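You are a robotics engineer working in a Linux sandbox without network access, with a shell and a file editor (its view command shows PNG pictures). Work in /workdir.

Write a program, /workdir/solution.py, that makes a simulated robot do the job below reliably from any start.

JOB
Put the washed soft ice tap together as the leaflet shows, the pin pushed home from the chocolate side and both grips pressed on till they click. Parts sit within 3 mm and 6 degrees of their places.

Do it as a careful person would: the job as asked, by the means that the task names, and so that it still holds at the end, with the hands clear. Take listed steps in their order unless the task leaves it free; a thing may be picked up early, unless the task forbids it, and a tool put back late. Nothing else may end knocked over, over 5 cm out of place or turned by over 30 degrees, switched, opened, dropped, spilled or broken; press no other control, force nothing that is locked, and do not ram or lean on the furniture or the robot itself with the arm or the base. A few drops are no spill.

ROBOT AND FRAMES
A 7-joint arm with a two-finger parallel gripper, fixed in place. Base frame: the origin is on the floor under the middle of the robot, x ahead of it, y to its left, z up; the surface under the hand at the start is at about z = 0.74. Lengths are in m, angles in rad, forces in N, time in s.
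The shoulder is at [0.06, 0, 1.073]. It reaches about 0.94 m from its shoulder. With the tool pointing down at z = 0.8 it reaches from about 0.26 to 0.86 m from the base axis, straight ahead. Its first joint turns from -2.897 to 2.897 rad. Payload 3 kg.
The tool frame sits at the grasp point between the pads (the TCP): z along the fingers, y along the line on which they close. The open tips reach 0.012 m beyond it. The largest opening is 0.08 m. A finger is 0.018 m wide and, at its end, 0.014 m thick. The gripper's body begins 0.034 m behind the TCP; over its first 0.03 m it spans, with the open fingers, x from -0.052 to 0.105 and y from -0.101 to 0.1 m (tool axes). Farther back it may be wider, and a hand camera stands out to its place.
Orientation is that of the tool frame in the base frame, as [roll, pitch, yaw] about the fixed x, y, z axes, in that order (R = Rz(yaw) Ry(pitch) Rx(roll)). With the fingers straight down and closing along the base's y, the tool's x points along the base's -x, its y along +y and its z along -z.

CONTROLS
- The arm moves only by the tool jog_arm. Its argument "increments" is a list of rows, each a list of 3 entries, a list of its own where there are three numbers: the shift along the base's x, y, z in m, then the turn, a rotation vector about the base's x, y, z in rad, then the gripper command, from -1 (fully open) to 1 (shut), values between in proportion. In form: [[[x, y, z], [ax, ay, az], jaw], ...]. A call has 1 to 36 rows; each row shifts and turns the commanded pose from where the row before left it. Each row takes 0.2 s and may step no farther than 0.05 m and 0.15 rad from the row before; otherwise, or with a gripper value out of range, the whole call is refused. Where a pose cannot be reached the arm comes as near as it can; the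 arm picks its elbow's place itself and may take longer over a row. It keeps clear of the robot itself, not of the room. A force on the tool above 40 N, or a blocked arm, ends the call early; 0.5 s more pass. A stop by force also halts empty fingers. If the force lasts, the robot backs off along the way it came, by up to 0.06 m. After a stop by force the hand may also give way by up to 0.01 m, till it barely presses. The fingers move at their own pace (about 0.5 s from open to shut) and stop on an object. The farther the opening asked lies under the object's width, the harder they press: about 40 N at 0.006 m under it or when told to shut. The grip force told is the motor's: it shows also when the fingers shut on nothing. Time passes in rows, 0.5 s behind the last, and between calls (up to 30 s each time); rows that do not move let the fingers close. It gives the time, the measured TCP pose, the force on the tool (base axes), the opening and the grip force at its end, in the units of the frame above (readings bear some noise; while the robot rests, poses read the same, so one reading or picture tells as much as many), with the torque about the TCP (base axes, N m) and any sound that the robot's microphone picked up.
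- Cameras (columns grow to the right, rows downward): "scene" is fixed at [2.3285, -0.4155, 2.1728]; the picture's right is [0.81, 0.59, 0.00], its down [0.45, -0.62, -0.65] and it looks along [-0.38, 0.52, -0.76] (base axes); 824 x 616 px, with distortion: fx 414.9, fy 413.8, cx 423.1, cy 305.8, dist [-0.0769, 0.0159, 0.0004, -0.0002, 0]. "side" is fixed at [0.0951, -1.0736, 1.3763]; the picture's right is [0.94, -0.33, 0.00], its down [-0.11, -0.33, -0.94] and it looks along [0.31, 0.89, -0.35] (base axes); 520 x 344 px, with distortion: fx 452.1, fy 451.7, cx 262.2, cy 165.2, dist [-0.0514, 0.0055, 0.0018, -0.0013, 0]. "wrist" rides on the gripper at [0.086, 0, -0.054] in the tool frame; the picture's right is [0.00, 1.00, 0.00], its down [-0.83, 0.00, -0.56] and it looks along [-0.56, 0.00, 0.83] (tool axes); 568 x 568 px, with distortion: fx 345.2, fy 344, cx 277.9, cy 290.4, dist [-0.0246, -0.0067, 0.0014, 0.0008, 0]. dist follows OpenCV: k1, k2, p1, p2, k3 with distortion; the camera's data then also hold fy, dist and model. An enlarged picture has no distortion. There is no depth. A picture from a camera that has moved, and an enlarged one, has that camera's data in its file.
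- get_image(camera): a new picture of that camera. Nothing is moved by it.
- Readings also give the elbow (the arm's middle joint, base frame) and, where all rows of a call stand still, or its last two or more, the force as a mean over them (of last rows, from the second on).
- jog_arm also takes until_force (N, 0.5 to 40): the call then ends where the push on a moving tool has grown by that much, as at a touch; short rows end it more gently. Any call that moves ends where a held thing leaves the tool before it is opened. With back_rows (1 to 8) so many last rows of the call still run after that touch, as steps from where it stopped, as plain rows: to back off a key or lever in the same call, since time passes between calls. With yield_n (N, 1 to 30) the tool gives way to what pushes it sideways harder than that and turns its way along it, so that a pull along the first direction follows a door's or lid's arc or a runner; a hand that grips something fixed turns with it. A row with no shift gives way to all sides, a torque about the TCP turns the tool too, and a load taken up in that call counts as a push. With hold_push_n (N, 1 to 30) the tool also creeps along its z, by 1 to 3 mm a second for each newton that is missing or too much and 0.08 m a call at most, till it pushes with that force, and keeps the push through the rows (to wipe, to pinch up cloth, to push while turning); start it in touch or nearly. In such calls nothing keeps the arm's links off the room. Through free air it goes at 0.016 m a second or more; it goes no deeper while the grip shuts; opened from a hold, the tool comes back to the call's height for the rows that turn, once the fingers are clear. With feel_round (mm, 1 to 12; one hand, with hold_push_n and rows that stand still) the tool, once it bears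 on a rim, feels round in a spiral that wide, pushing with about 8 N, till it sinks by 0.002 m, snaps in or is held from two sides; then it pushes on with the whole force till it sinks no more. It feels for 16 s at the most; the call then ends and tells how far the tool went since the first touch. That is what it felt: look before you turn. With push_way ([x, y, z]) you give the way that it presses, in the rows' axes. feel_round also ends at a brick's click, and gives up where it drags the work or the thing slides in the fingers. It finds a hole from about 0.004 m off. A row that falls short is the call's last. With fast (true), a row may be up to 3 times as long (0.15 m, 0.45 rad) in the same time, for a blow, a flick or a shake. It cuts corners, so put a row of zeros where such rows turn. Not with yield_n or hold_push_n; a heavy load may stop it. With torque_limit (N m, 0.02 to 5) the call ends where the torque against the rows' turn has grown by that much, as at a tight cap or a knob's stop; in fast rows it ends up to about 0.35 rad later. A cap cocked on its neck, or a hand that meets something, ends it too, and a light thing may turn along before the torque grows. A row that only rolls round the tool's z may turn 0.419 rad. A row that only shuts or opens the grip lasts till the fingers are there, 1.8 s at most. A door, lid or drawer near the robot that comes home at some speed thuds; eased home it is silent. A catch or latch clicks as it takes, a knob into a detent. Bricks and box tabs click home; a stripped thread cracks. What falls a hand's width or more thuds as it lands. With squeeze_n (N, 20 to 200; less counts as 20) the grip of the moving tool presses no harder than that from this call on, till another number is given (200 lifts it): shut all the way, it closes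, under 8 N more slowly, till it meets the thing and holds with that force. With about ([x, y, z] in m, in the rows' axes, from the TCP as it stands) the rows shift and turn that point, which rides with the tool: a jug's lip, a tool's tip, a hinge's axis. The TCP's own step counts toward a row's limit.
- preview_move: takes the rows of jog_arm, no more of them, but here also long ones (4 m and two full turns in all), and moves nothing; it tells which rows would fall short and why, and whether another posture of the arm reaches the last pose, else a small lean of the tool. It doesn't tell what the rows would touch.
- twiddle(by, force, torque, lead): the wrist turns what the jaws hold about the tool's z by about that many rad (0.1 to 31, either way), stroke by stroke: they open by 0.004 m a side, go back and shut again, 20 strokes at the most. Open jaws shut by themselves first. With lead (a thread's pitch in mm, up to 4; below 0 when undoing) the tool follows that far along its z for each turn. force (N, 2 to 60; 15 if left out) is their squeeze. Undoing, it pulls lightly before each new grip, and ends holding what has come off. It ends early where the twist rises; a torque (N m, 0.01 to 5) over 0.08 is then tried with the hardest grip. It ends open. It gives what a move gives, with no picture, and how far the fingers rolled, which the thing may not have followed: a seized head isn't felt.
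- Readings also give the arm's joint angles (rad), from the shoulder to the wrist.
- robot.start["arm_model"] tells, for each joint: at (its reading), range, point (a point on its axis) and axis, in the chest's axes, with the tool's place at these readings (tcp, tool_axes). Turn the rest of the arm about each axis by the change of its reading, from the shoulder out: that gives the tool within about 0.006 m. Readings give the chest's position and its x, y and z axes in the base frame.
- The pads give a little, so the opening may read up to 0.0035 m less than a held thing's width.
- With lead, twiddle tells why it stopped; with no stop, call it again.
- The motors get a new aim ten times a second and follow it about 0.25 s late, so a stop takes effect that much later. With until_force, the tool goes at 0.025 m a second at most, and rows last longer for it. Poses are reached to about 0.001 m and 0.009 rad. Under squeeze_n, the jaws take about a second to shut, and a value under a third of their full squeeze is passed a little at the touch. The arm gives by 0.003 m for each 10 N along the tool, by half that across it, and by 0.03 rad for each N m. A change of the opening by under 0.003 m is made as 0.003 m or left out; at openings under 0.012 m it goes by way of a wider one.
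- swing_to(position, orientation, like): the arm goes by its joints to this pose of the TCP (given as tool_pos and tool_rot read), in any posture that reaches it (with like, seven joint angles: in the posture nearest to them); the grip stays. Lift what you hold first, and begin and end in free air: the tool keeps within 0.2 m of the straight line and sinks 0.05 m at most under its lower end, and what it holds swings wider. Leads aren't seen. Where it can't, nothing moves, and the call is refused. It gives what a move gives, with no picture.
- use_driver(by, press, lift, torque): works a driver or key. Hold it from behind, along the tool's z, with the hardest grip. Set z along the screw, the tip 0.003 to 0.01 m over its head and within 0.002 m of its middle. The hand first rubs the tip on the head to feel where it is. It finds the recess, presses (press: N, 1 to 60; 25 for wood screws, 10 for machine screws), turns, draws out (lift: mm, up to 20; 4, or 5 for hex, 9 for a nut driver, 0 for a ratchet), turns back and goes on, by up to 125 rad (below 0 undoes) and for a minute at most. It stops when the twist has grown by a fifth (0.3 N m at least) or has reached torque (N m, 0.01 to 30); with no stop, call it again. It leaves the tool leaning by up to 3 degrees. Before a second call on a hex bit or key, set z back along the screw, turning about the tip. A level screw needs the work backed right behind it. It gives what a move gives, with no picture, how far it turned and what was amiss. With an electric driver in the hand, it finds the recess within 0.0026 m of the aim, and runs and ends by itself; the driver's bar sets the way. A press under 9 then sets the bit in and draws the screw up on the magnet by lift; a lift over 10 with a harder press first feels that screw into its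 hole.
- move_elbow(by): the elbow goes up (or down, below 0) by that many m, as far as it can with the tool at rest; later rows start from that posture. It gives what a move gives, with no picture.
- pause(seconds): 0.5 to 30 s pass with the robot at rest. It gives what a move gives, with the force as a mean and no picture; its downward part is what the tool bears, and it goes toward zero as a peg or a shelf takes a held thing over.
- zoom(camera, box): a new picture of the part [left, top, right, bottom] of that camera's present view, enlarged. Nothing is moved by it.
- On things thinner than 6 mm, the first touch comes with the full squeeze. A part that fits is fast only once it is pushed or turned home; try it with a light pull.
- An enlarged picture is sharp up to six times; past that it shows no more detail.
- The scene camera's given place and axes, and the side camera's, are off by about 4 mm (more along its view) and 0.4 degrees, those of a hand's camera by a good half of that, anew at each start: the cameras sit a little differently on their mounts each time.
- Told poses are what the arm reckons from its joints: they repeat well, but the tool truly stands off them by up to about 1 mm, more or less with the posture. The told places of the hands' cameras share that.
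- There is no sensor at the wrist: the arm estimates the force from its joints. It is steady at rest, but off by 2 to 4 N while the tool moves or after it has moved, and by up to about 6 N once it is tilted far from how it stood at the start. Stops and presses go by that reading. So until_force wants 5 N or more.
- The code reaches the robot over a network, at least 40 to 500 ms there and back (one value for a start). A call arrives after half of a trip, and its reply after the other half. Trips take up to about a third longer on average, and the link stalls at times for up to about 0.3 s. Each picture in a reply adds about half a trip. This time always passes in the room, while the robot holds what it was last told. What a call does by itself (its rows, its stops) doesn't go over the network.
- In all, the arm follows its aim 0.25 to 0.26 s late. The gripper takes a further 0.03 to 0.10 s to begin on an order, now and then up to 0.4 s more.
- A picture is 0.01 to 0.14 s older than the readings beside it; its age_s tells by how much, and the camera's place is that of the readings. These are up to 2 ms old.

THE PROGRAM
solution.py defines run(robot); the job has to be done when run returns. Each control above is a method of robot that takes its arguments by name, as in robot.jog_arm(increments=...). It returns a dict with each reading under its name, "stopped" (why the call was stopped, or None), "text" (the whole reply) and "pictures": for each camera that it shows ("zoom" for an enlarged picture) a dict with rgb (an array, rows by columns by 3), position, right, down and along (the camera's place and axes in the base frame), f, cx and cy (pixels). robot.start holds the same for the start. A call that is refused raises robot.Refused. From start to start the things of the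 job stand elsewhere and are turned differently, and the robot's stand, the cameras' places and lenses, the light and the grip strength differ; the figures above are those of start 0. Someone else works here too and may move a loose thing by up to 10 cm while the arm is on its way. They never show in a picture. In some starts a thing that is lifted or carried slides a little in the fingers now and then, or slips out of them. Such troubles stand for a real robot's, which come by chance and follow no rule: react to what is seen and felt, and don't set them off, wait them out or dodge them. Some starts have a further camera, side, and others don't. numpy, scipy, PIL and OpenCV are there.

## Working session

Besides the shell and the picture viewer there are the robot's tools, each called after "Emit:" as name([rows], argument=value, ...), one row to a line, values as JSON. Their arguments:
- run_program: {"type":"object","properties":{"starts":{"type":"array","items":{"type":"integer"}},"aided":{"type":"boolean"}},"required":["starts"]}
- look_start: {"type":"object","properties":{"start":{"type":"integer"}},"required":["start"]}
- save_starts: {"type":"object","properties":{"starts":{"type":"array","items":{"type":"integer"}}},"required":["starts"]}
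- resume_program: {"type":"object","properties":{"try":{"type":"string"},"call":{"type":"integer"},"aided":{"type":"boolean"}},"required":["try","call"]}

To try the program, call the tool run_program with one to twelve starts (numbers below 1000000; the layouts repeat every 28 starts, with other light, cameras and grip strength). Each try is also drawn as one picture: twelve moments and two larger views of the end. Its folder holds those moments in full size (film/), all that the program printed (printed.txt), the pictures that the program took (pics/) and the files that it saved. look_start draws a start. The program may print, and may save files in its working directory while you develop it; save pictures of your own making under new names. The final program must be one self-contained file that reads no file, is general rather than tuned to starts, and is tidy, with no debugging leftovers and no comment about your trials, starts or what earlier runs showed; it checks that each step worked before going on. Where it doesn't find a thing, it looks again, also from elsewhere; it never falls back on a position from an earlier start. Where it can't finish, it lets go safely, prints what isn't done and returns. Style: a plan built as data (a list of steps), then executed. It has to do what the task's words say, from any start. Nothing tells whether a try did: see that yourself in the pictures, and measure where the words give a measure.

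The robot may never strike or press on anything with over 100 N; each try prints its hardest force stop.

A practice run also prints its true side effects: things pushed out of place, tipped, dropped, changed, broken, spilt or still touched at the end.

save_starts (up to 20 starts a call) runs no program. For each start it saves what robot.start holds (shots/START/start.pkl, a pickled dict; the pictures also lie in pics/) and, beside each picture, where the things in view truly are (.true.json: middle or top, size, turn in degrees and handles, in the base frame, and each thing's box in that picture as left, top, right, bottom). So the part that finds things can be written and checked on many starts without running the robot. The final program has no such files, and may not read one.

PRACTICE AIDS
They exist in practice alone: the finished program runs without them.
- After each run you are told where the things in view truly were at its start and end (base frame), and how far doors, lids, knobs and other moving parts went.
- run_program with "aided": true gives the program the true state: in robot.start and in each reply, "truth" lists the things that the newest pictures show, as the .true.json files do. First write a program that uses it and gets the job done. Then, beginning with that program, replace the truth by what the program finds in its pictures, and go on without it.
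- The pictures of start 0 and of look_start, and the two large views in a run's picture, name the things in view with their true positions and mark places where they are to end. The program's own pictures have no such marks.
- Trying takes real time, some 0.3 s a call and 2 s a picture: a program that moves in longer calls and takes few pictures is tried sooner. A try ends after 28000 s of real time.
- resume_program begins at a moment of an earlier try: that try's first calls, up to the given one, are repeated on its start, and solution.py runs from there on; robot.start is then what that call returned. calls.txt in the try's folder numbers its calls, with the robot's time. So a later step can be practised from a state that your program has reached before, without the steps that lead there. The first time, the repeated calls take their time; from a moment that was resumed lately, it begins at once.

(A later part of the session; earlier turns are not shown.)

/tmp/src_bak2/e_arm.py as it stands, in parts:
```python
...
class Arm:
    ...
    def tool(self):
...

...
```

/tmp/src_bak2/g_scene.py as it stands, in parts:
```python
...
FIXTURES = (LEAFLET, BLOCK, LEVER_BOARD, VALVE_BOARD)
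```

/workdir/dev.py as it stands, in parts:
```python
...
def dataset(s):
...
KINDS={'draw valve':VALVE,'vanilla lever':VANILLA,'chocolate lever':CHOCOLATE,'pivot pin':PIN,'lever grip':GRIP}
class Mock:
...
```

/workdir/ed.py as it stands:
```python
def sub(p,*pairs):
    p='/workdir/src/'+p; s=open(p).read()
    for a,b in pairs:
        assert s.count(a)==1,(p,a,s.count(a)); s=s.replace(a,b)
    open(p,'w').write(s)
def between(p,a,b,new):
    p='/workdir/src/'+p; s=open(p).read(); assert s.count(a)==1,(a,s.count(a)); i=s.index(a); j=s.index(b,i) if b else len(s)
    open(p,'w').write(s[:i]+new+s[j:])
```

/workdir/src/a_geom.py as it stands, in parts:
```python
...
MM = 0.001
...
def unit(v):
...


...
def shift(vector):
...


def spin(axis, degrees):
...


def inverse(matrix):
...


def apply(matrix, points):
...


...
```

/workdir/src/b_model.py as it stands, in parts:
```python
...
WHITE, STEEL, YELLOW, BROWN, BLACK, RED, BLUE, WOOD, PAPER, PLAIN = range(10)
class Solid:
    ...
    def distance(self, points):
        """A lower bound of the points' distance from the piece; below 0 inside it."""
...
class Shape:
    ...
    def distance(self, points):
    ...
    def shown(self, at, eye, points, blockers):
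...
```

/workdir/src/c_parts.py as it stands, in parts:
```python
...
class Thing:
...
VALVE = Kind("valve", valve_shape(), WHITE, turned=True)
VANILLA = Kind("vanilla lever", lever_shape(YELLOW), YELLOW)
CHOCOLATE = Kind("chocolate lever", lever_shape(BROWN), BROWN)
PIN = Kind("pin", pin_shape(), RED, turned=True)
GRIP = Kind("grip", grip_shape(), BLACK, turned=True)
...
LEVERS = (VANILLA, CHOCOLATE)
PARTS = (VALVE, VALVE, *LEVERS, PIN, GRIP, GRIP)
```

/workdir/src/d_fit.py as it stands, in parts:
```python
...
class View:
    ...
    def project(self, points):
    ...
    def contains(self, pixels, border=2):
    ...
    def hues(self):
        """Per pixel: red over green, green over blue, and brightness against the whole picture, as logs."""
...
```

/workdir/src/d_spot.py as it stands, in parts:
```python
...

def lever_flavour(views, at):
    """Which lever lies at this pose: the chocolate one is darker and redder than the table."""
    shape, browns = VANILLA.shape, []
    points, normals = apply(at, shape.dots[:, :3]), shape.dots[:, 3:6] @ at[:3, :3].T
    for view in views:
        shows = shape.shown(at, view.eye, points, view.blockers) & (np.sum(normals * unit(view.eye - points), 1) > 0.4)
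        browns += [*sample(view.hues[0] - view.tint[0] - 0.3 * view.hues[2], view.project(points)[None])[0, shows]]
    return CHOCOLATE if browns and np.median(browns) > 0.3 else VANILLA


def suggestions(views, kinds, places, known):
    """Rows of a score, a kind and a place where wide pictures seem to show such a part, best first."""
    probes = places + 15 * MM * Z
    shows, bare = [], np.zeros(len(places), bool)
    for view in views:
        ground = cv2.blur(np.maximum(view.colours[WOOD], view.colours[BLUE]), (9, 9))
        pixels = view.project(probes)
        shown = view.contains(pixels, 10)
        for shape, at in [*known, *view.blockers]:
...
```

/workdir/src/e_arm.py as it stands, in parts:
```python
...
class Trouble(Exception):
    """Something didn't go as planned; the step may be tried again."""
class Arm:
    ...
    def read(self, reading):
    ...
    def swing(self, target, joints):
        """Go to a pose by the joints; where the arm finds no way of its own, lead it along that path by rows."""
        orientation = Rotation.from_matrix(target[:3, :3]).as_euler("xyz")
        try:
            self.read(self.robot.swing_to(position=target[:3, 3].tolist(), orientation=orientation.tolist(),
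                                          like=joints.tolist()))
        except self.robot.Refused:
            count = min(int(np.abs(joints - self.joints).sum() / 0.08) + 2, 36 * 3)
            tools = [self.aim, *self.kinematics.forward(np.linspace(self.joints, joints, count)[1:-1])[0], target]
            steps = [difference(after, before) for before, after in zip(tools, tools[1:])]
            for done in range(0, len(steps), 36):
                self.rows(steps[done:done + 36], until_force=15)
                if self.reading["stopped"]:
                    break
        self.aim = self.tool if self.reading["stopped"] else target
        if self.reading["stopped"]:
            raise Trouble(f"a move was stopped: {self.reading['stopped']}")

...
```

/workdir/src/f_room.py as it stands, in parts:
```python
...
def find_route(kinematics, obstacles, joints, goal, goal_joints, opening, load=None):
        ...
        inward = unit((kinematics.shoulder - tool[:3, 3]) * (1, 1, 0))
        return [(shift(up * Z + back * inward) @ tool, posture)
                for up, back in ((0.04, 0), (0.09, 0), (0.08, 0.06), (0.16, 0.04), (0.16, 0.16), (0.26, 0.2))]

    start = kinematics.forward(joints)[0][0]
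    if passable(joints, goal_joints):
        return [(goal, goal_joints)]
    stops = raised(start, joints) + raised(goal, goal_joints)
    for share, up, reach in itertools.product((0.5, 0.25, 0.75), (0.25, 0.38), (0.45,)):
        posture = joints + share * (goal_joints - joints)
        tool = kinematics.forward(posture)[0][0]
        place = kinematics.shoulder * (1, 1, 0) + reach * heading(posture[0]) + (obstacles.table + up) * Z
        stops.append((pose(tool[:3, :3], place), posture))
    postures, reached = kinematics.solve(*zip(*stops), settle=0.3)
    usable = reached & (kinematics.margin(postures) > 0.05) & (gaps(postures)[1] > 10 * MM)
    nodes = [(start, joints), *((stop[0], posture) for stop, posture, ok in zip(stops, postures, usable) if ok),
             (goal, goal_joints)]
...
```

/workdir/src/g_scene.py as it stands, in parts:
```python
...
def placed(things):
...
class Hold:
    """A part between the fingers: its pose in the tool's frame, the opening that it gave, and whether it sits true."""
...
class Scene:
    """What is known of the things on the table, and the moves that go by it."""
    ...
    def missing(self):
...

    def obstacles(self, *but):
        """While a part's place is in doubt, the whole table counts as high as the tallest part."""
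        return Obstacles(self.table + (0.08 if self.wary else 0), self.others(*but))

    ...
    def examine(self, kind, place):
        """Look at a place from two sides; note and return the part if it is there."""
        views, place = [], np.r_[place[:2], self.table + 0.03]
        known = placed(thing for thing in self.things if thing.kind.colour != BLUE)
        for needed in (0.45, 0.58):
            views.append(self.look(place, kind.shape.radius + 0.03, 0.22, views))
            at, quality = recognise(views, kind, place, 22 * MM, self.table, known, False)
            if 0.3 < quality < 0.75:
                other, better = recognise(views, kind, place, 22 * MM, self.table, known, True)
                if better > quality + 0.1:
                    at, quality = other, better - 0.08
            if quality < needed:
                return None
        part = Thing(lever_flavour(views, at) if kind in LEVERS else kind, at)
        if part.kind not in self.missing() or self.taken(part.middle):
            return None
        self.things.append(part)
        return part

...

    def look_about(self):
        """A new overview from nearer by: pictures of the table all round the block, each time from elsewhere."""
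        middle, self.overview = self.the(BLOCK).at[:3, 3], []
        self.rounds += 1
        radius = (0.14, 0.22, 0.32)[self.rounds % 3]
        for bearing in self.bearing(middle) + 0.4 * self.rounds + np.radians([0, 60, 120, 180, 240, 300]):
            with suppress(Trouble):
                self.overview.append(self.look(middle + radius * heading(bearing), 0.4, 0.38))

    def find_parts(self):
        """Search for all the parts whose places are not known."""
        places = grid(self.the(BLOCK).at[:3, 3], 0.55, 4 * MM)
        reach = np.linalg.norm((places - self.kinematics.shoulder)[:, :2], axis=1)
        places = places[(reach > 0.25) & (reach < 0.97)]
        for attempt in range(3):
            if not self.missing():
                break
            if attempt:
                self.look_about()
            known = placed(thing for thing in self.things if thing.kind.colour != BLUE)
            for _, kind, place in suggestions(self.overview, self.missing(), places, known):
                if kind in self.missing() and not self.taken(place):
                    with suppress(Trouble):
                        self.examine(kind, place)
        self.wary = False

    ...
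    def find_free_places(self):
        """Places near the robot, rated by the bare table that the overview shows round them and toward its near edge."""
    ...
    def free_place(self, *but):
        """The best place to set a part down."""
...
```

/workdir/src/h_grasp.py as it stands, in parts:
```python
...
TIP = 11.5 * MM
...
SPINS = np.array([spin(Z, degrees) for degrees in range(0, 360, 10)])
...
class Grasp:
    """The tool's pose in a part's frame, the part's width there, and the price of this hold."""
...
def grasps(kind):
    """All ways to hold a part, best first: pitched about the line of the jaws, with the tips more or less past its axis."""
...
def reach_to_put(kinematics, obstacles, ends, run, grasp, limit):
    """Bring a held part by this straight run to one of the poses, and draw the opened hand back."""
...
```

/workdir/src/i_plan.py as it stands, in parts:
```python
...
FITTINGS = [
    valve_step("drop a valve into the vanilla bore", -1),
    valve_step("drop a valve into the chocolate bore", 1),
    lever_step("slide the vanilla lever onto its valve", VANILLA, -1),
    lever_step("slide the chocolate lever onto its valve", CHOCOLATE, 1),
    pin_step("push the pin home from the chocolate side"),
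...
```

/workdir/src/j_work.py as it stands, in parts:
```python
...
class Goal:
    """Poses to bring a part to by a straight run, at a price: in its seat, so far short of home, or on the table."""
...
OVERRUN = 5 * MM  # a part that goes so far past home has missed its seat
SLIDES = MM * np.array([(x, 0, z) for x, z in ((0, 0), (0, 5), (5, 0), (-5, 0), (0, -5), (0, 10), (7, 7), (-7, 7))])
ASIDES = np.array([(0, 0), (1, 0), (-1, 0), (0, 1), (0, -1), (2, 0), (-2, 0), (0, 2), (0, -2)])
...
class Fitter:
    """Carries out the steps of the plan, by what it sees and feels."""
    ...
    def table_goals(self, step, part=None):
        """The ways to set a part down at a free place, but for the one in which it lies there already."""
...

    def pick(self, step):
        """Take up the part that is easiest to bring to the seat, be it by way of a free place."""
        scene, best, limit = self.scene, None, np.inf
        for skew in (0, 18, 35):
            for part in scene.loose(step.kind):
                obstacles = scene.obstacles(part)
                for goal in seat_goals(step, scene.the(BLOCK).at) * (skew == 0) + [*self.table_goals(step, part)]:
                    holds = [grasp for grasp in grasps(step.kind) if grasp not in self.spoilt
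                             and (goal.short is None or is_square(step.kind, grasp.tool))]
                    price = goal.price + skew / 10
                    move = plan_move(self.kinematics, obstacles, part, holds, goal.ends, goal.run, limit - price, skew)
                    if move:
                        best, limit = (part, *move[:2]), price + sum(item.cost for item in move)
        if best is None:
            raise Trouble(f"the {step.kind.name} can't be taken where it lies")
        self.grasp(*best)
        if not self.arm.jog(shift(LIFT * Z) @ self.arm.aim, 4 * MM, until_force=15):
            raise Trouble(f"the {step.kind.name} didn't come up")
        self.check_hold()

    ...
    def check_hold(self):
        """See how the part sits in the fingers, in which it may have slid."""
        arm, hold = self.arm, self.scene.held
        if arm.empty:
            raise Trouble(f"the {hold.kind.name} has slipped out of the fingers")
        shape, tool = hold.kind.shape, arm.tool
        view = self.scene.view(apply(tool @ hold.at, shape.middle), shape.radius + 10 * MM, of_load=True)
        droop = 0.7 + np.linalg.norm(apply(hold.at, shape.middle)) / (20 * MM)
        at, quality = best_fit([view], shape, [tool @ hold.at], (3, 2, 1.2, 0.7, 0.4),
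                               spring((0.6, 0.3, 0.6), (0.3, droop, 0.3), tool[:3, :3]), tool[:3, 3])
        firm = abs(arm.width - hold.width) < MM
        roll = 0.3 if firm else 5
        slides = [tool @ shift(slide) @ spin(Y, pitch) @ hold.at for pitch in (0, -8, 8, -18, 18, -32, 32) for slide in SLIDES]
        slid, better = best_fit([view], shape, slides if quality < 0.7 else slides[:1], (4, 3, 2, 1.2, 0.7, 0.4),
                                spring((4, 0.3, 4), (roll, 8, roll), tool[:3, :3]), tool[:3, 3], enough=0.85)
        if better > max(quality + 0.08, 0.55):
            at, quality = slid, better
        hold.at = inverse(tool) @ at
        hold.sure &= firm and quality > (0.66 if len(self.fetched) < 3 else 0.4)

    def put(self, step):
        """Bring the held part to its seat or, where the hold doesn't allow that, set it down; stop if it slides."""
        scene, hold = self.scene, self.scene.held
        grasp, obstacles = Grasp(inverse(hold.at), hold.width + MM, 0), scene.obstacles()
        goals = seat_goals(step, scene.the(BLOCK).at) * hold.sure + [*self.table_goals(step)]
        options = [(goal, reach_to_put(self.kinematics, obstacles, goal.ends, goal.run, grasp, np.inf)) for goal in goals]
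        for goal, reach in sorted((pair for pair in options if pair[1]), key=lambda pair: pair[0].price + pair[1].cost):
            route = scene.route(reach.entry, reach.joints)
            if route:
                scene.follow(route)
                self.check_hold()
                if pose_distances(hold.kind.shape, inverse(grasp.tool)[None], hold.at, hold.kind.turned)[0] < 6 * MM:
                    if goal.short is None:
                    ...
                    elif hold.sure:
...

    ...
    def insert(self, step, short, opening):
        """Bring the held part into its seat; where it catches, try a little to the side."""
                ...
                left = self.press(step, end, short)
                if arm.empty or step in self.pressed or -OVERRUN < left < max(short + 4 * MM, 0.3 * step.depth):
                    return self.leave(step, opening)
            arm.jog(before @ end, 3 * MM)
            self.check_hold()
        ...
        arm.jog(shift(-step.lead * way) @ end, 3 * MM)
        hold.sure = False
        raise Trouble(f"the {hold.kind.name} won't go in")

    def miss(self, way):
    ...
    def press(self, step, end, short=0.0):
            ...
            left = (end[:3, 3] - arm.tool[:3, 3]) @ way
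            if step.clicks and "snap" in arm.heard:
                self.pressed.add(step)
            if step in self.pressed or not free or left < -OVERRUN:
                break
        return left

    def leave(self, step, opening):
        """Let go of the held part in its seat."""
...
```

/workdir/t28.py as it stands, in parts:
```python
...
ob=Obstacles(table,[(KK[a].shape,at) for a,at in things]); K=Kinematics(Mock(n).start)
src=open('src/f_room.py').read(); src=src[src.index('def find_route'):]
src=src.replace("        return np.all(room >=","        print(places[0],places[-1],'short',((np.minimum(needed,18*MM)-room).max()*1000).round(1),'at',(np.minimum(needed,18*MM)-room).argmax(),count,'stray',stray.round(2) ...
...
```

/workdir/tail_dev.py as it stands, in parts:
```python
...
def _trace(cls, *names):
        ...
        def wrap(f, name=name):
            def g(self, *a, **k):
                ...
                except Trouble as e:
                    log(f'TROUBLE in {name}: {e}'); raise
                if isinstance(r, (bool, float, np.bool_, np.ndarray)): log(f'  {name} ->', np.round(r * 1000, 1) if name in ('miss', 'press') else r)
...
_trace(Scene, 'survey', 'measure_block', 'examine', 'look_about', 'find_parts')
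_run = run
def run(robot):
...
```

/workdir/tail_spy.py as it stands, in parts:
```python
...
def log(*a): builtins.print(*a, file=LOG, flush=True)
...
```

```bash
cd /workdir; cat > /tmp/e3.py <<'E'
import sys; sys.path.insert(0,'/workdir')
from ed import *
between('d_spot.py','def lever_flavour','def suggestions','''def skin_pixels(view, shape, at, known):
    """The rows and columns in which a shape's skin shows, and the colours that it should have there."""
    points, normals = apply(at, shape.dots[:, :3]), shape.dots[:, 3:6] @ at[:3, :3].T
    pixels = view.project(points)
    shows = view.contains(pixels) & (np.sum(normals * unit(view.eye - points), 1) > 0.35)
    shows &= shape.shown(at, view.eye, points, [*view.blockers, *known])
    return *pixels[shows, ::-1].round().astype(int).T, shape.dots[shows, 6].astype(int)


def colour_share(views, shape, at, known):
    """How much of a shape's skin has its own colour in the pictures."""
    shares = []
    for view in views:
        rows, columns, colours = skin_pixels(view, shape, at, known)
        shares += [*view.colours[colours, rows, columns]]
    return np.mean(shares) if shares else 0.0


def lever_flavour(views, at, known):
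    """Which lever lies at this pose: the chocolate one is darker and redder than the table."""
    browns = []
    for view in views:
        rows, columns, _ = skin_pixels(view, VANILLA.shape, at, known)
        browns += [*(view.hues[0] - view.tint[0] - 0.3 * view.hues[2])[rows, columns]]
    return CHOCOLATE if browns and np.median(browns) > 0.3 else VANILLA


''')
between('g_scene.py','''            if quality < needed:''','''    def look_about''','''            kind = lever_flavour(views, at, known) if kind in LEVERS else kind
            if quality - 0.5 * max(0.5 - colour_share(views, kind.shape, at, known), 0) < needed:
                return None
        part = Thing(kind, at)
        if kind not in self.missing() or self.taken(part.middle, apply(at, kind.shape.cloud)):
            return None
        self.things.append(part)
        return part

    def taken(self, middle, cloud):
        """Whether a part that is already known has its middle here, or some of these points well inside it."""
        return any(np.linalg.norm(thing.middle - middle) < 14 * MM
                   or thing.kind.shape.distance(apply(inverse(thing.at), cloud)).min() < -4 * MM
                   for thing in self.things if thing.kind in PARTS)

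''')
sub('g_scene.py',('not self.taken(place):','not self.taken(place, [place]):'),
('''    def obstacles(self, *but):''','''    def forget_loose(self):
        self.things = [thing for thing in self.things if thing.kind in FIXTURES or thing in self.seated.values()]

    def obstacles(self, *but):'''))
sub('j_work.py',
('''        if best is None:
            raise Trouble(f"the {step.kind.name} can't be taken where it lies")''','''        if best is None:
            scene.forget_loose()
            self.spoilt.clear()
            raise Trouble(f"the {step.kind.name} can't be taken where it lies")'''),
('''            raise Trouble(f"the {step.kind.name} didn't come up")''','''            raise Trouble(f"lifting the {step.kind.name} was {self.arm.reading['stopped']}")'''),
('''        if better > max(quality + 0.08, 0.55):
            at, quality = slid, better
        hold.at = inverse(tool) @ at
        hold.sure &= firm and quality > (0.66 if len(self.fetched) < 3 else 0.4)
''','''        needed = 0.64 if len(self.fetched) < 3 else 0.4
        if better > max(quality + 0.18, 0.55):
            at, quality, needed = slid, better, needed + 0.18
        hold.at = inverse(tool) @ at
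        hold.sure &= firm and quality > needed
'''),
('(0, -5), (0, 10), (7, 7), (-7, 7))])','(0, -5), (0, 10), (7, 7), (-7, 7), (0, 18))])'),
('''[*self.table_goals(step)]
        options''','''[*self.table_goals(step), self.last_goal()]
        options'''),
('''    def pick(self, step):''','''    def last_goal(self):
        """The way to set the held part down just as it is held, with the fingers pointing down."""
        hold = self.scene.held
        length = max(apply(hold.at, hold.kind.shape.corners)[:, 2].max(), TIP + 3 * MM)
        return Goal(shift(self.scene.free_place() + length * Z) @ SPINS @ spin(X, 180) @ hold.at, -30 * MM * Z, 20)

    def pick(self, step):'''),
('''                if arm.empty or step in self.pressed or -OVERRUN < left < max(short + 4 * MM, 0.3 * step.depth):
                    return self.leave(step, opening)
''','''                entered = step in self.pressed if step.clicks else -OVERRUN < left < max(short + 4 * MM, 0.3 * step.depth)
                if entered or arm.empty:
                    return self.leave(step, opening)
'''),
('''        hold.sure = False
        raise Trouble(f"the {hold.kind.name} won't go in")
''','''        hold.sure = False
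        print(f"{step.words}: the {hold.kind.name} won't go in as it is held")
'''),
('''            if step.clicks and "snap" in arm.heard:
                self.pressed.add(step)
            if step in self.pressed or not free or left < -OVERRUN:
                break
''','''            if step.clicks and ("snap" in arm.heard or (not free and not arm.empty and abs(left) < 2.5 * MM)):
                self.pressed.add(step)
            if step in self.pressed or not free or left < -1.5 * MM:
                break
'''))
sub('e_arm.py',('''raise Trouble(f"a move was stopped: {self.reading['stopped']}")''','''raise Trouble(f"a move ended early: {self.reading['stopped']}")'''))
E
python3 /tmp/e3.py; python3 - <<'E'
import cv2,glob,numpy as np
P=sorted(glob.glob('/workdir/runs/024_start51/pics/*_wrist.png'))
print([p[-13:] for p in P])
ims=[cv2.resize(cv2.imread(p)[::-1,::-1],(400,400)) for p in (P[1],P[2],P[4],P[5])]
cv2.imwrite('/workdir/v/a.png',np.hstack(ims))
E
```

```text
['000_wrist.png', '003_wrist.png', '006_wrist.png', '008_wrist.png', '173_wrist.png', '176_wrist.png', '178_wrist.png', '180_wrist.png']
```

View /workdir/v/a.png

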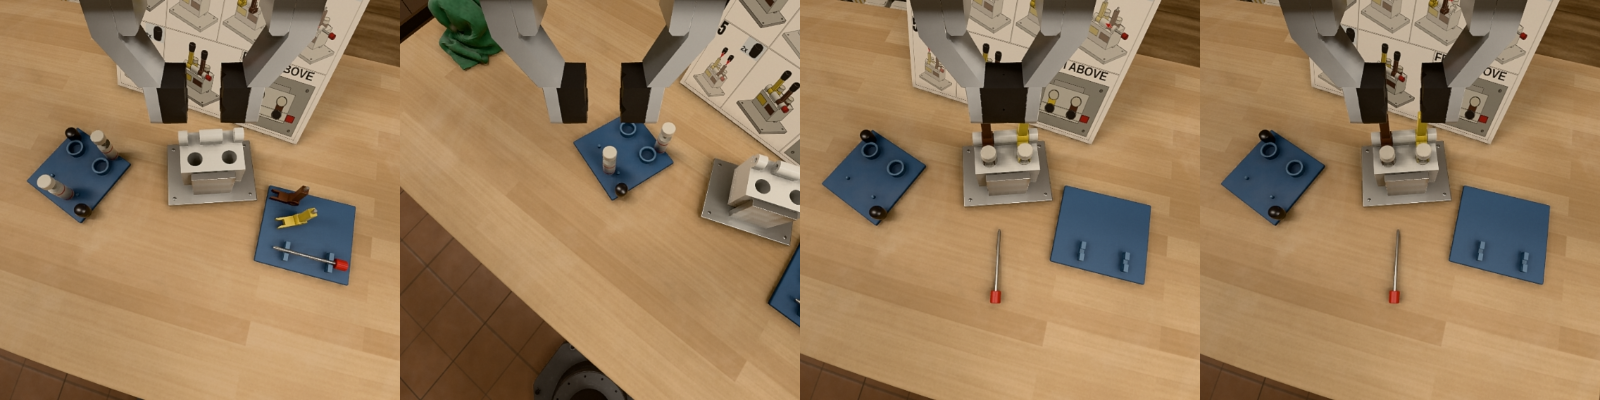

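```bash
cd /workdir; python3 - <<'E'
from ed import *
sub('f_room.py',('itertools.product((0.5, 0.25, 0.75), (0.25, 0.38), (0.45,))','itertools.product((0.5, 0.25, 0.75), (0.17, 0.26, 0.38), (0.56, 0.45))'))
s=open('tail_dev.py').read()
s=s.replace("log(f'TROUBLE in {name}: {e}'); raise","log(f'TROUBLE in {name}: {e}'); raise").replace("_run = run","""_fl = Scene.forget_loose
def _dump(sc):
    pickle.dump(dict(things=[(t.kind.name, t.at) for t in sc.things], seated={FITTINGS.index(k): sc.things.index(v) for k, v in sc.seated.items()}, table=sc.table, free=sc.free_places, joints=sc.arm.joints), open(f'scene{ROBOT.n}.pkl', 'wb')); _fl(sc)
Scene.forget_loose = _dump
_run = run""")
open('tail_dev.py','w').write(s)
E
./build.sh tail_spy.py tail_dev.py; timeout 500 python3 t22.py 13 | cut -c1-900; cat > t36.py <<'E'
from dev import *
D=dataset(4); m=Mock(4); F=Fitter(m); sc=F.scene; sc.things=list(D['things']); sc.table=D['table']; sc.overview=D['over']; sc.wary=False; sc.free_places=sc.find_free_places()
for k,g in ((GRIP,0),(PIN,5),(VANILLA,9),(VALVE,30)):
    g=grasps(k)[g]; sc.held=Hold(k,spin(Y,70)@inverse(g.tool),g.width,False); G=F.last_goal(); r=reach_to_put(F.kinematics,sc.obstacles(),G.ends,G.run,Grasp(inverse(sc.held.at),g.width,0),np.inf); print(k.name,r and (r.tool[:3,2:].T,r.cost))
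sc.held=None
known=placed(t for t in D['things'] if t.kind.colour!=BLUE)
for t,vs in D['parts']:
    it=iter(vs); sc.look=lambda *a,**k: next(it); p=sc.examine(KINDS[t['name']] if 'lever' not in t['name'] or 'grip' in t['name'] else VANILLA,np.array(t['centre'])); print(t['name'],p and p.kind.name)
E
python3 t36.py
```

```text
2249 solution.py
13: awk0.8 2s | valve [0.0+0.0 l0 seat l0] 1s | valve [0.0+0.0 l0 seat l0] 1s | vanil [0.8+0.1 l2 table l4 t94] [0.3+0.4 l19 table l75 t0] [0.0+0.0 l0 seat l0] 9s | choco [0.8+0.2 l37 table l28 t92] [0.6+0.3 l17 table l75 t0] [0.0+0.0 l0 seat l0] 6s | pin [0.6+0.2 l1 seat l50] 2s | grip [0.0+0.0 l0 seat l0] 2s | grip [0.3+0.4 l27 seat l60] 2s
grip (array([[-0.  ,  0.  , -1.  ],
       [ 0.39,  0.31,  0.75]]), np.float64(0.32000000000000056))
pin (array([[-0.  ,  0.  , -1.  ],
       [ 0.39,  0.31,  0.86]]), np.float64(1.184188206379602e-15))
vanilla lever (array([[-0.  ,  0.  , -1.  ],
       [ 0.39,  0.31,  0.8 ]]), np.float64(2.953955427980641e-16))
valve (array([[-0.  ,  0.  , -1.  ],
       [ 0.39,  0.31,  0.75]]), np.float64(0.32000000000000056))
pivot pin pin
chocolate lever chocolate lever
vanilla lever vanilla lever
lever grip grip
lever grip grip
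draw valve valve
draw valve valve
```

Emit:
run_program(starts=[43,53,55,56,57,58,64,67,69,71,74,68], aided=true)

```text
start 43: the program ran to its end; ended at 687 s after 327 calls; force stops 0; side effects: none; picture: runs/025_start43/film.png
truly, at the start (base frame, m): soft ice tap block middle [0.526, 0.644, 0.8], turned 119.0 degrees; draw valve middle [0.308, 0.839, 0.789], turned -81.0 degrees; vanilla lever middle [0.57, 0.457, 0.789], turned -93.0 degrees; draw valve middle [0.327, 0.716, 0.789], turned -53.0 degrees; chocolate lever middle [0.642, 0.436, 0.789], turned 97.0 degrees; pivot pin middle [0.592, 0.379, 0.762], turned -37.0 degrees; lever grip middle [0.389, 0.685, 0.752], turned -133.0 degrees; lever grip middle [0.13, 0.777, 0.752], turned 66.0 degrees
truly, at the end (base frame, m): soft ice tap block middle [0.521, 0.609, 0.8], turned 129.0 degrees; draw valve middle [0.494, 0.624, 0.827], turned -113.0 degrees; vanilla lever middle [0.542, 0.591, 0.877], turned 129.0 degrees; draw valve middle [0.529, 0.58, 0.827], turned -69.0 degrees; chocolate lever middle [0.508, 0.634, 0.877], turned 129.0 degrees; pivot pin middle [0.533, 0.629, 0.848], turned 129.0 degrees; lever grip middle [0.521, 0.644, 0.92], turned -120.0 degrees; lever grip middle [0.555, 0.601, 0.92], turned 129.0 degrees; lever board middle [0.615, 0.418, 0.752], turned -37.0 degrees; soft ice tap leaflet middle [0.655, 0.85, 0.873], turned -49.0 degrees; valve board middle [0.304, 0.75, 0.751], turned -45.0 degrees
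slide the vanilla lever onto its valve: a move ended early: the held thing left the tool; the commanded pose is now the measured one
push the pin home from the chocolate side: lifting the pin was stopped in row 12: the held thing left the tool; the commanded pose is now the measured one
calls 327 cpu 97 real 974

start 53: the program ran to its end; ended at 462 s after 217 calls; force stops 0; side effects: none; picture: runs/025_start53/film.png
truly, at the start (base frame, m): soft ice tap block middle [0.32, 0.614, 0.8], turned -159.0 degrees; draw valve middle [0.123, 0.687, 0.752], turned 136.0 degrees; vanilla lever middle [0.488, 0.494, 0.789], turned 61.0 degrees; draw valve middle [0.197, 0.79, 0.789], turned -26.0 degrees; chocolate lever middle [0.551, 0.513, 0.789], turned 164.0 degrees; pivot pin middle [0.491, 0.43, 0.762], turned -38.0 degrees; lever grip middle [0.122, 0.77, 0.764], turned 23.0 degrees; lever grip middle [0.163, 0.834, 0.764], turned 175.0 degrees; lever board middle [0.514, 0.469, 0.752], turned -38.0 degrees
truly, at the end (base frame, m): soft ice tap block middle [0.322, 0.616, 0.8], turned -159.0 degrees; draw valve middle [0.3, 0.594, 0.827], turned -78.0 degrees; vanilla lever middle [0.345, 0.631, 0.877], turned -159.0 degrees; draw valve middle [0.352, 0.615, 0.827], turned -21.0 degrees; chocolate lever middle [0.293, 0.611, 0.877], turned -158.0 degrees; pivot pin middle [0.306, 0.633, 0.848], turned -159.0 degrees; lever grip middle [0.34, 0.646, 0.92], turned 158.0 degrees; lever grip middle [0.287, 0.626, 0.92], turned -54.0 degrees; valve board middle [0.198, 0.785, 0.751], turned -45.0 degrees; lever board middle [0.514, 0.469, 0.752], turned -38.0 degrees; soft ice tap leaflet middle [0.526, 0.889, 0.873], turned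 -44.0 degrees
calls 217 cpu 55 real 684

start 55: the program ran to its end; ended at 631 s after 250 calls; force stops 0; side effects: none; picture: runs/025_start55/film.png
truly, at the start (base frame, m): soft ice tap block middle [0.619, 0.324, 0.8], turned -68.0 degrees; draw valve middle [0.64, 0.526, 0.789], turned -55.0 degrees; vanilla lever middle [0.659, 0.026, 0.789], turned -13.0 degrees; draw valve middle [0.707, 0.55, 0.752], turned -96.0 degrees; chocolate lever middle [0.575, 0.218, 0.748], turned 139.0 degrees; pivot pin middle [0.545, 0.073, 0.762], turned -91.0 degrees; lever grip middle [0.497, 0.529, 0.752], turned 91.0 degrees; lever grip middle [0.559, 0.492, 0.764], turned -86.0 degrees; lever board middle [0.589, 0.077, 0.752], turned -91.0 degrees
truly, at the end (base frame, m): soft ice tap block middle [0.614, 0.325, 0.8], turned -71.0 degrees; draw valve middle [0.617, 0.355, 0.827], turned -77.0 degrees; vanilla lever middle [0.599, 0.35, 0.877], turned -72.0 degrees; draw valve middle [0.635, 0.302, 0.827], turned -15.0 degrees; chocolate lever middle [0.617, 0.296, 0.877], turned -71.0 degrees; pivot pin middle [0.595, 0.311, 0.849], turned -71.0 degrees; lever grip middle [0.601, 0.291, 0.92], turned 80.0 degrees; lever grip middle [0.584, 0.345, 0.92], turned 32.0 degrees; valve board middle [0.592, 0.529, 0.751], turned -86.0 degrees; soft ice tap leaflet middle [0.93, 0.318, 0.873], turned -94.0 degrees; lever board middle [0.589, 0.077, 0.752], turned -91.0 degrees
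calls 250 cpu 64 real 865

start 56: the program ran to its end; ended at 580 s after 277 calls; force stops 0; side effects: none; picture: runs/025_start56/film.png
truly, at the start (base frame, m): soft ice tap block middle [0.642, 0.143, 0.8], turned -161.0 degrees; draw valve middle [0.664, 0.4, 0.789], turned -123.0 degrees; vanilla lever middle [0.667, -0.011, 0.789], turned -145.0 degrees; draw valve middle [0.656, 0.357, 0.789], turned 0.0 degrees; chocolate lever middle [0.639, -0.101, 0.789], turned 63.0 degrees; pivot pin middle [0.551, -0.081, 0.762], turned -90.0 degrees; lever grip middle [0.47, 0.372, 0.754], turned 79.0 degrees; lever grip middle [0.601, 0.272, 0.752], turned 166.0 degrees; lever board middle [0.595, -0.075, 0.752], turned -90.0 degrees
truly, at the end (base frame, m): soft ice tap block middle [0.642, 0.143, 0.8], turned -161.0 degrees; draw valve middle [0.62, 0.123, 0.827], turned -47.0 degrees; vanilla lever middle [0.667, 0.158, 0.877], turned -161.0 degrees; draw valve middle [0.673, 0.141, 0.827], turned 83.0 degrees; chocolate lever middle [0.614, 0.14, 0.877], turned -162.0 degrees; pivot pin middle [0.628, 0.161, 0.848], turned -161.0 degrees; lever grip middle [0.609, 0.155, 0.92], turned -173.0 degrees; lever grip middle [0.662, 0.173, 0.92], turned -4.0 degrees; soft ice tap leaflet middle [0.896, 0.181, 0.873], turned -91.0 degrees; valve board middle [0.595, 0.365, 0.751], turned -90.0 degrees; lever board middle [0.595, -0.075, 0.752], turned -90.0 degrees
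press a grip onto the vanilla lever: the grip is no longer where it was
press a grip onto the chocolate lever: lifting the grip was stopped in row 9: the held thing left the tool; the commanded pose is now the measured one
calls 277 cpu 100 real 862

start 57: the program ran to its end; ended at 596 s after 265 calls; force stops 0; side effects: none; picture: runs/025_start57/film.png
truly, at the start (base frame, m): soft ice tap block middle [0.365, 0.644, 0.8], turned 54.0 degrees; draw valve middle [0.071, 0.759, 0.752], turned -136.0 degrees; vanilla lever middle [0.505, 0.454, 0.789], turned -55.0 degrees; draw valve middle [0.309, 0.764, 0.752], turned -45.0 degrees; chocolate lever middle [0.574, 0.434, 0.789], turned -139.0 degrees; pivot pin middle [0.473, 0.377, 0.762], turned -55.0 degrees; lever grip middle [0.145, 0.694, 0.764], turned -110.0 degrees; lever grip middle [0.197, 0.643, 0.764], turned -98.0 degrees; lever board middle [0.506, 0.407, 0.752], turned -55.0 degrees
truly, at the end (base frame, m): soft ice tap block middle [0.354, 0.608, 0.8], turned 32.0 degrees; draw valve middle [0.323, 0.604, 0.827], turned 132.0 degrees; vanilla lever middle [0.332, 0.588, 0.877], turned 31.0 degrees; draw valve middle [0.371, 0.633, 0.827], turned -6.0 degrees; chocolate lever middle [0.38, 0.618, 0.877], turned 32.0 degrees; pivot pin middle [0.371, 0.593, 0.848], turned 32.0 degrees; lever grip middle [0.341, 0.574, 0.92], turned -67.0 degrees; lever grip middle [0.388, 0.604, 0.92], turned -88.0 degrees; valve board middle [0.198, 0.714, 0.751], turned -45.0 degrees; soft ice tap leaflet middle [0.582, 0.778, 0.873], turned -40.0 degrees; lever board middle [0.507, 0.407, 0.752], turned -55.0 degrees
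calls 265 cpu 68 real 824

start 58: the program ran to its end; ended at 751 s after 292 calls; force stops 0; side effects: none; picture: runs/025_start58/film.png
truly, at the start (base frame, m): soft ice tap block middle [0.438, 0.626, 0.8], turned 27.0 degrees; draw valve middle [0.148, 0.822, 0.752], turned 39.0 degrees; vanilla lever middle [0.483, 0.561, 0.759], turned 133.0 degrees; draw valve middle [0.245, 0.734, 0.789], turned 38.0 degrees; chocolate lever middle [0.626, 0.455, 0.789], turned 68.0 degrees; pivot pin middle [0.517, 0.403, 0.762], turned -45.0 degrees; lever grip middle [0.114, 0.739, 0.752], turned -43.0 degrees; lever grip middle [0.177, 0.694, 0.764], turned 127.0 degrees; lever board middle [0.544, 0.439, 0.752], turned -45.0 degrees
truly, at the end (base frame, m): soft ice tap block middle [0.438, 0.626, 0.8], turned 27.0 degrees; draw valve middle [0.458, 0.649, 0.827], turned -88.0 degrees; vanilla lever middle [0.415, 0.608, 0.877], turned 27.0 degrees; draw valve middle [0.407, 0.624, 0.827], turned 106.0 degrees; chocolate lever middle [0.465, 0.634, 0.877], turned 26.0 degrees; pivot pin middle [0.454, 0.61, 0.848], turned 27.0 degrees; lever grip middle [0.472, 0.619, 0.92], turned -53.0 degrees; lever grip middle [0.422, 0.594, 0.92], turned -146.0 degrees; lever board middle [0.546, 0.437, 0.752], turned -45.0 degrees; soft ice tap leaflet middle [0.565, 0.873, 0.873], turned -49.0 degrees; valve board middle [0.239, 0.735, 0.751], turned -58.0 degrees
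drop a valve into the chocolate bore: the valve is no longer where it was
calls 291 cpu 90 real 974

start 64: the program ran to its end; ended at 561 s after 266 calls; force stops 0; side effects: none; picture: runs/025_start64/film.png
truly, at the start (base frame, m): soft ice tap block middle [0.632, 0.164, 0.8], turned 119.0 degrees; draw valve middle [0.565, 0.384, 0.789], turned 37.0 degrees; vanilla lever middle [0.671, 0.065, 0.748], turned -95.0 degrees; draw valve middle [0.477, 0.406, 0.752], turned -92.0 degrees; chocolate lever middle [0.596, -0.078, 0.789], turned 17.0 degrees; pivot pin middle [0.55, -0.085, 0.762], turned -94.0 degrees; lever grip middle [0.586, 0.431, 0.764], turned 2.0 degrees; lever grip middle [0.588, 0.333, 0.764], turned -113.0 degrees
truly, at the end (base frame, m): soft ice tap block middle [0.632, 0.164, 0.8], turned 119.0 degrees; draw valve middle [0.635, 0.134, 0.827], turned -2.0 degrees; vanilla lever middle [0.65, 0.142, 0.877], turned 119.0 degrees; draw valve middle [0.609, 0.183, 0.827], turned 93.0 degrees; chocolate lever middle [0.624, 0.191, 0.877], turned 119.0 degrees; pivot pin middle [0.647, 0.181, 0.848], turned 118.0 degrees; lever grip middle [0.638, 0.199, 0.92], turned 41.0 degrees; lever grip middle [0.664, 0.15, 0.92], turned -124.0 degrees; soft ice tap leaflet middle [0.895, 0.144, 0.873], turned -84.0 degrees; valve board middle [0.595, 0.365, 0.751], turned -90.0 degrees; lever board middle [0.595, -0.082, 0.752], turned -94.0 degrees
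drop a valve into the vanilla bore: lifting the valve was stopped in row 7: the held thing left the tool; the commanded pose is now the measured one
calls 266 cpu 69 real 800

start 67: the program ran to its end; ended at 594 s after 248 calls; force stops 0; side effects: none; picture: runs/025_start67/film.png
truly, at the start (base frame, m): soft ice tap block middle [0.387, 0.611, 0.8], turned 127.0 degrees; draw valve middle [0.217, 0.744, 0.789], turned -145.0 degrees; vanilla lever middle [0.498, 0.442, 0.789], turned -135.0 degrees; draw valve middle [0.039, 0.682, 0.752], turned 137.0 degrees; chocolate lever middle [0.507, 0.485, 0.789], turned 40.0 degrees; pivot pin middle [0.462, 0.37, 0.762], turned -45.0 degrees; lever grip middle [0.122, 0.742, 0.764], turned -94.0 degrees; lever grip middle [0.308, 0.732, 0.752], turned 149.0 degrees
truly, at the end (base frame, m): soft ice tap block middle [0.387, 0.611, 0.8], turned 127.0 degrees; draw valve middle [0.394, 0.582, 0.827], turned -158.0 degrees; vanilla lever middle [0.408, 0.592, 0.877], turned 126.0 degrees; draw valve middle [0.36, 0.627, 0.827], turned -6.0 degrees; chocolate lever middle [0.374, 0.637, 0.877], turned 127.0 degrees; pivot pin middle [0.4, 0.63, 0.848], turned 127.0 degrees; lever grip middle [0.421, 0.601, 0.92], turned 13.0 degrees; lever grip middle [0.387, 0.646, 0.92], turned -19.0 degrees; soft ice tap leaflet middle [0.568, 0.796, 0.873], turned -44.0 degrees; lever board middle [0.49, 0.406, 0.752], turned -45.0 degrees; valve board middle [0.196, 0.713, 0.751], turned -46.0 degrees
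press a grip onto the chocolate lever: the grip is no longer where it was
calls 248 cpu 125 real 940

start 69: the program ran to its end; ended at 724 s after 301 calls; force stops 0; side effects: none; picture: runs/025_start69/film.png
truly, at the start (base frame, m): soft ice tap block middle [0.558, 0.268, 0.8], turned 179.0 degrees; draw valve middle [0.601, 0.404, 0.789], turned 70.0 degrees; vanilla lever middle [0.641, 0.17, 0.77], turned -176.0 degrees; draw valve middle [0.655, 0.395, 0.789], turned 140.0 degrees; chocolate lever middle [0.572, 0.174, 0.754], turned 80.0 degrees; pivot pin middle [0.551, 0.019, 0.762], turned -90.0 degrees; lever grip middle [0.445, 0.547, 0.752], turned 86.0 degrees; lever grip middle [0.588, 0.456, 0.764], turned 9.0 degrees; lever board middle [0.595, 0.025, 0.752], turned -90.0 degrees
truly, at the end (base frame, m): soft ice tap block middle [0.558, 0.268, 0.8], turned 179.0 degrees; draw valve middle [0.585, 0.256, 0.827], turned 126.0 degrees; vanilla lever middle [0.585, 0.273, 0.877], turned 178.0 degrees; draw valve middle [0.53, 0.257, 0.827], turned 178.0 degrees; chocolate lever middle [0.53, 0.275, 0.877], turned 179.0 degrees; pivot pin middle [0.551, 0.29, 0.848], turned 179.0 degrees; lever grip middle [0.53, 0.291, 0.92], turned 132.0 degrees; lever grip middle [0.586, 0.289, 0.92], turned 16.0 degrees; valve board middle [0.594, 0.471, 0.751], turned -96.0 degrees; soft ice tap leaflet middle [0.895, 0.276, 0.873], turned -90.0 degrees; lever board middle [0.595, 0.025, 0.752], turned -90.0 degrees
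slide the chocolate lever onto its valve: the chocolate lever is no longer where it was
calls 300 cpu 85 real 977

start 71: the program crashed; ended at 386 s after 137 calls; force stops 0; side effects: none; picture: runs/025_start71/film.png
truly, at the start (base frame, m): soft ice tap block middle [0.526, 0.644, 0.8], turned 119.0 degrees; draw valve middle [0.308, 0.839, 0.789], turned -81.0 degrees; vanilla lever middle [0.57, 0.458, 0.789], turned -93.0 degrees; draw valve middle [0.326, 0.716, 0.789], turned -53.0 degrees; chocolate lever middle [0.641, 0.436, 0.789], turned 97.0 degrees; pivot pin middle [0.592, 0.379, 0.762], turned -37.0 degrees; lever grip middle [0.388, 0.685, 0.752], turned -133.0 degrees; lever grip middle [0.129, 0.777, 0.752], turned 66.0 degrees
truly, at the end (base frame, m): soft ice tap block middle [0.526, 0.644, 0.8], turned 119.0 degrees; draw valve middle [0.308, 0.839, 0.789], turned -81.0 degrees; vanilla lever middle [0.57, 0.458, 0.789], turned -93.0 degrees; draw valve middle [0.326, 0.716, 0.789], turned -53.0 degrees; chocolate lever middle [0.641, 0.436, 0.789], turned 97.0 degrees; pivot pin middle [0.592, 0.379, 0.762], turned -37.0 degrees; lever grip middle [0.388, 0.685, 0.752], turned -133.0 degrees; lever grip middle [0.129, 0.777, 0.752], turned 66.0 degrees
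n=orientation.tolist(),
              ~~~~~~~~~~~~~~~~~~~^^^^^^^^^^^^^^^^^^^^^^^^^^^^^^^^^^^^^^^^^^^^^^^^^^^^^^^^^^^^^^^^^^^
                                  like=joints.tolist()))
                                  ^^^^^^^^^^^^^^^^^^^^^
  File "solution.py", line 2189, in call
    try: o = getattr(s.r, name)(**k)
             ~~~~~~~~~~~~~~~~~~^^^^^
           ~~~~~~~~~~~~^^
Refused: it found no way there; nothing moved

During handling of the above exception, another exception occurred:

Traceback (most recent call last):
  File "solution.py", line 2246, in run
    try: _run(ROBOT)
         ~~~~^^^^^^^
  File "solution.py", line 2169, in run
    fitter.carry_out(step)
    ~~~~~~~~~~~~~~~~^^^^^^
  File "solution.py", line 1797, in carry_out
    self.recover()
    ~~~~~~~~~~~~^^
  File "solution.py", line 2229, in g
    try: r = f(self, *a, **k)
             ~^^^^^^^^^^^^^^^
  File "solution.py", line 1828, in recover
    self.rise()
    ~~~~~~~~~^^
  File "solution.py", line 1834, in rise
    scene.look_over(scene.bearing(arm.tool[:3, 3]))
    ~~~~~~~~~~~~~~~^^^^^^^^^^^^^^^^^^^^^^^^^^^^^^^^
  File "solution.py", line 1360, in look_over
    self.travel(tool, postures[0])
    ~~~~~~~~~~~^^^^^^^^^^^^^^^^^^^
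  File "solution.py", line 1299, in travel
    self.follow(route)
    ~~~~~~~~~~~^^^^^^^
  File "solution.py", line 1292, in follow
    self.arm.swing(tool, posture)
    ~~~~~~~~~~~~~~^^^^^^^^^^^^^^^
  File "solution.py", line 1051, in swing
    self.rows(steps[done:done + 36], until_force=15)
    ~~~~~~~~~^^^^^^^^^^^^^^^^^^^^^^^^^^^^^^^^^^^^^^^
  File "solution.py", line 1013, in rows
    self.read(self.robot.jog_arm(increments=increments, **options))
              ~~~~~~~~~~~~~~~~~~^^^^^^^^^^^^^^^^^^^^^^^^^^^^^^^^^^
  File "solution.py", line 2189, in call
    try: o = getattr(s.r, name)(**k)
             ~~~~~~~~~~~~~~~~~~^^^^^
Refused: row 1 steps farther than a row can; nothing moved

start 74: the program ran to its end; ended at 1284 s after 579 calls; force stops 0; side effects: none; picture: runs/025_start74/film.png
truly, at the start (base frame, m): soft ice tap block middle [0.409, 0.722, 0.8], turned 116.0 degrees; draw valve middle [0.097, 0.847, 0.752], turned -135.0 degrees; vanilla lever middle [0.509, 0.546, 0.789], turned 84.0 degrees; draw valve middle [0.082, 0.728, 0.752], turned -45.0 degrees; chocolate lever middle [0.412, 0.545, 0.779], turned 49.0 degrees; pivot pin middle [0.479, 0.436, 0.762], turned -52.0 degrees; lever grip middle [0.183, 0.719, 0.764], turned -70.0 degrees; lever grip middle [0.201, 0.772, 0.764], turned 94.0 degrees
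truly, at the end (base frame, m): soft ice tap block middle [0.355, 0.674, 0.8], turned 135.0 degrees; draw valve middle [0.326, 0.684, 0.827], turned -137.0 degrees; vanilla lever middle [0.378, 0.658, 0.877], turned 134.0 degrees; draw valve middle [0.366, 0.645, 0.827], turned -126.0 degrees; chocolate lever middle [0.339, 0.697, 0.877], turned 135.0 degrees; pivot pin middle [0.365, 0.694, 0.848], turned 135.0 degrees; lever grip middle [0.39, 0.669, 0.92], turned 84.0 degrees; lever grip middle [0.35, 0.709, 0.92], turned 79.0 degrees; soft ice tap leaflet middle [0.55, 0.887, 0.873], turned -49.0 degrees; valve board middle [0.198, 0.785, 0.751], turned -45.0 degrees; lever board middle [0.511, 0.468, 0.752], turned -52.0 degrees
drop a valve into the vanilla bore: the tap block is no longer where it was
slide the chocolate lever onto its valve: lifting the chocolate lever was stopped in row 12: the held thing left the tool; the commanded pose is now the measured one
slide the chocolate lever onto its valve: the chocolate lever isn't in its seat
slide the chocolate lever onto its valve: the chocolate lever isn't in its seat
slide the chocolate lever onto its valve: the chocolate lever isn't in its seat
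push the pin home from the chocolate side: lifting the pin was stopped in row 12: the held thing left the tool; the commanded pose is now the measured one
calls 578 cpu 276 real 1669

start 68: the program ran to its end; ended at 512 s after 240 calls; force stops 0; side effects: none; picture: runs/025_start68/film.png
truly, at the start (base frame, m): soft ice tap block middle [0.464, 0.672, 0.8], turned -175.0 degrees; draw valve middle [0.184, 0.822, 0.779], turned -147.0 degrees; vanilla lever middle [0.522, 0.509, 0.789], turned -31.0 degrees; draw valve middle [0.273, 0.626, 0.752], turned -138.0 degrees; chocolate lever middle [0.587, 0.443, 0.789], turned 138.0 degrees; pivot pin middle [0.517, 0.403, 0.762], turned -45.0 degrees; lever grip middle [0.218, 0.756, 0.764], turned 117.0 degrees; lever grip middle [0.178, 0.712, 0.764], turned -107.0 degrees
truly, at the end (base frame, m): soft ice tap block middle [0.43, 0.619, 0.8], turned -176.0 degrees; draw valve middle [0.459, 0.609, 0.827], turned -154.0 degrees; vanilla lever middle [0.457, 0.626, 0.877], turned -176.0 degrees; draw valve middle [0.403, 0.606, 0.827], turned -66.0 degrees; chocolate lever middle [0.402, 0.623, 0.877], turned -176.0 degrees; pivot pin middle [0.421, 0.64, 0.849], turned -177.0 degrees; lever grip middle [0.456, 0.642, 0.92], turned 91.0 degrees; lever grip middle [0.401, 0.639, 0.92], turned -133.0 degrees; soft ice tap leaflet middle [0.629, 0.833, 0.873], turned -48.0 degrees; valve board middle [0.234, 0.749, 0.751], turned -47.0 degrees; lever board middle [0.545, 0.438, 0.752], turned -45.0 degrees
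drop a valve into the vanilla bore: the tap block is no longer where it was
calls 240 cpu 72 real 782
```

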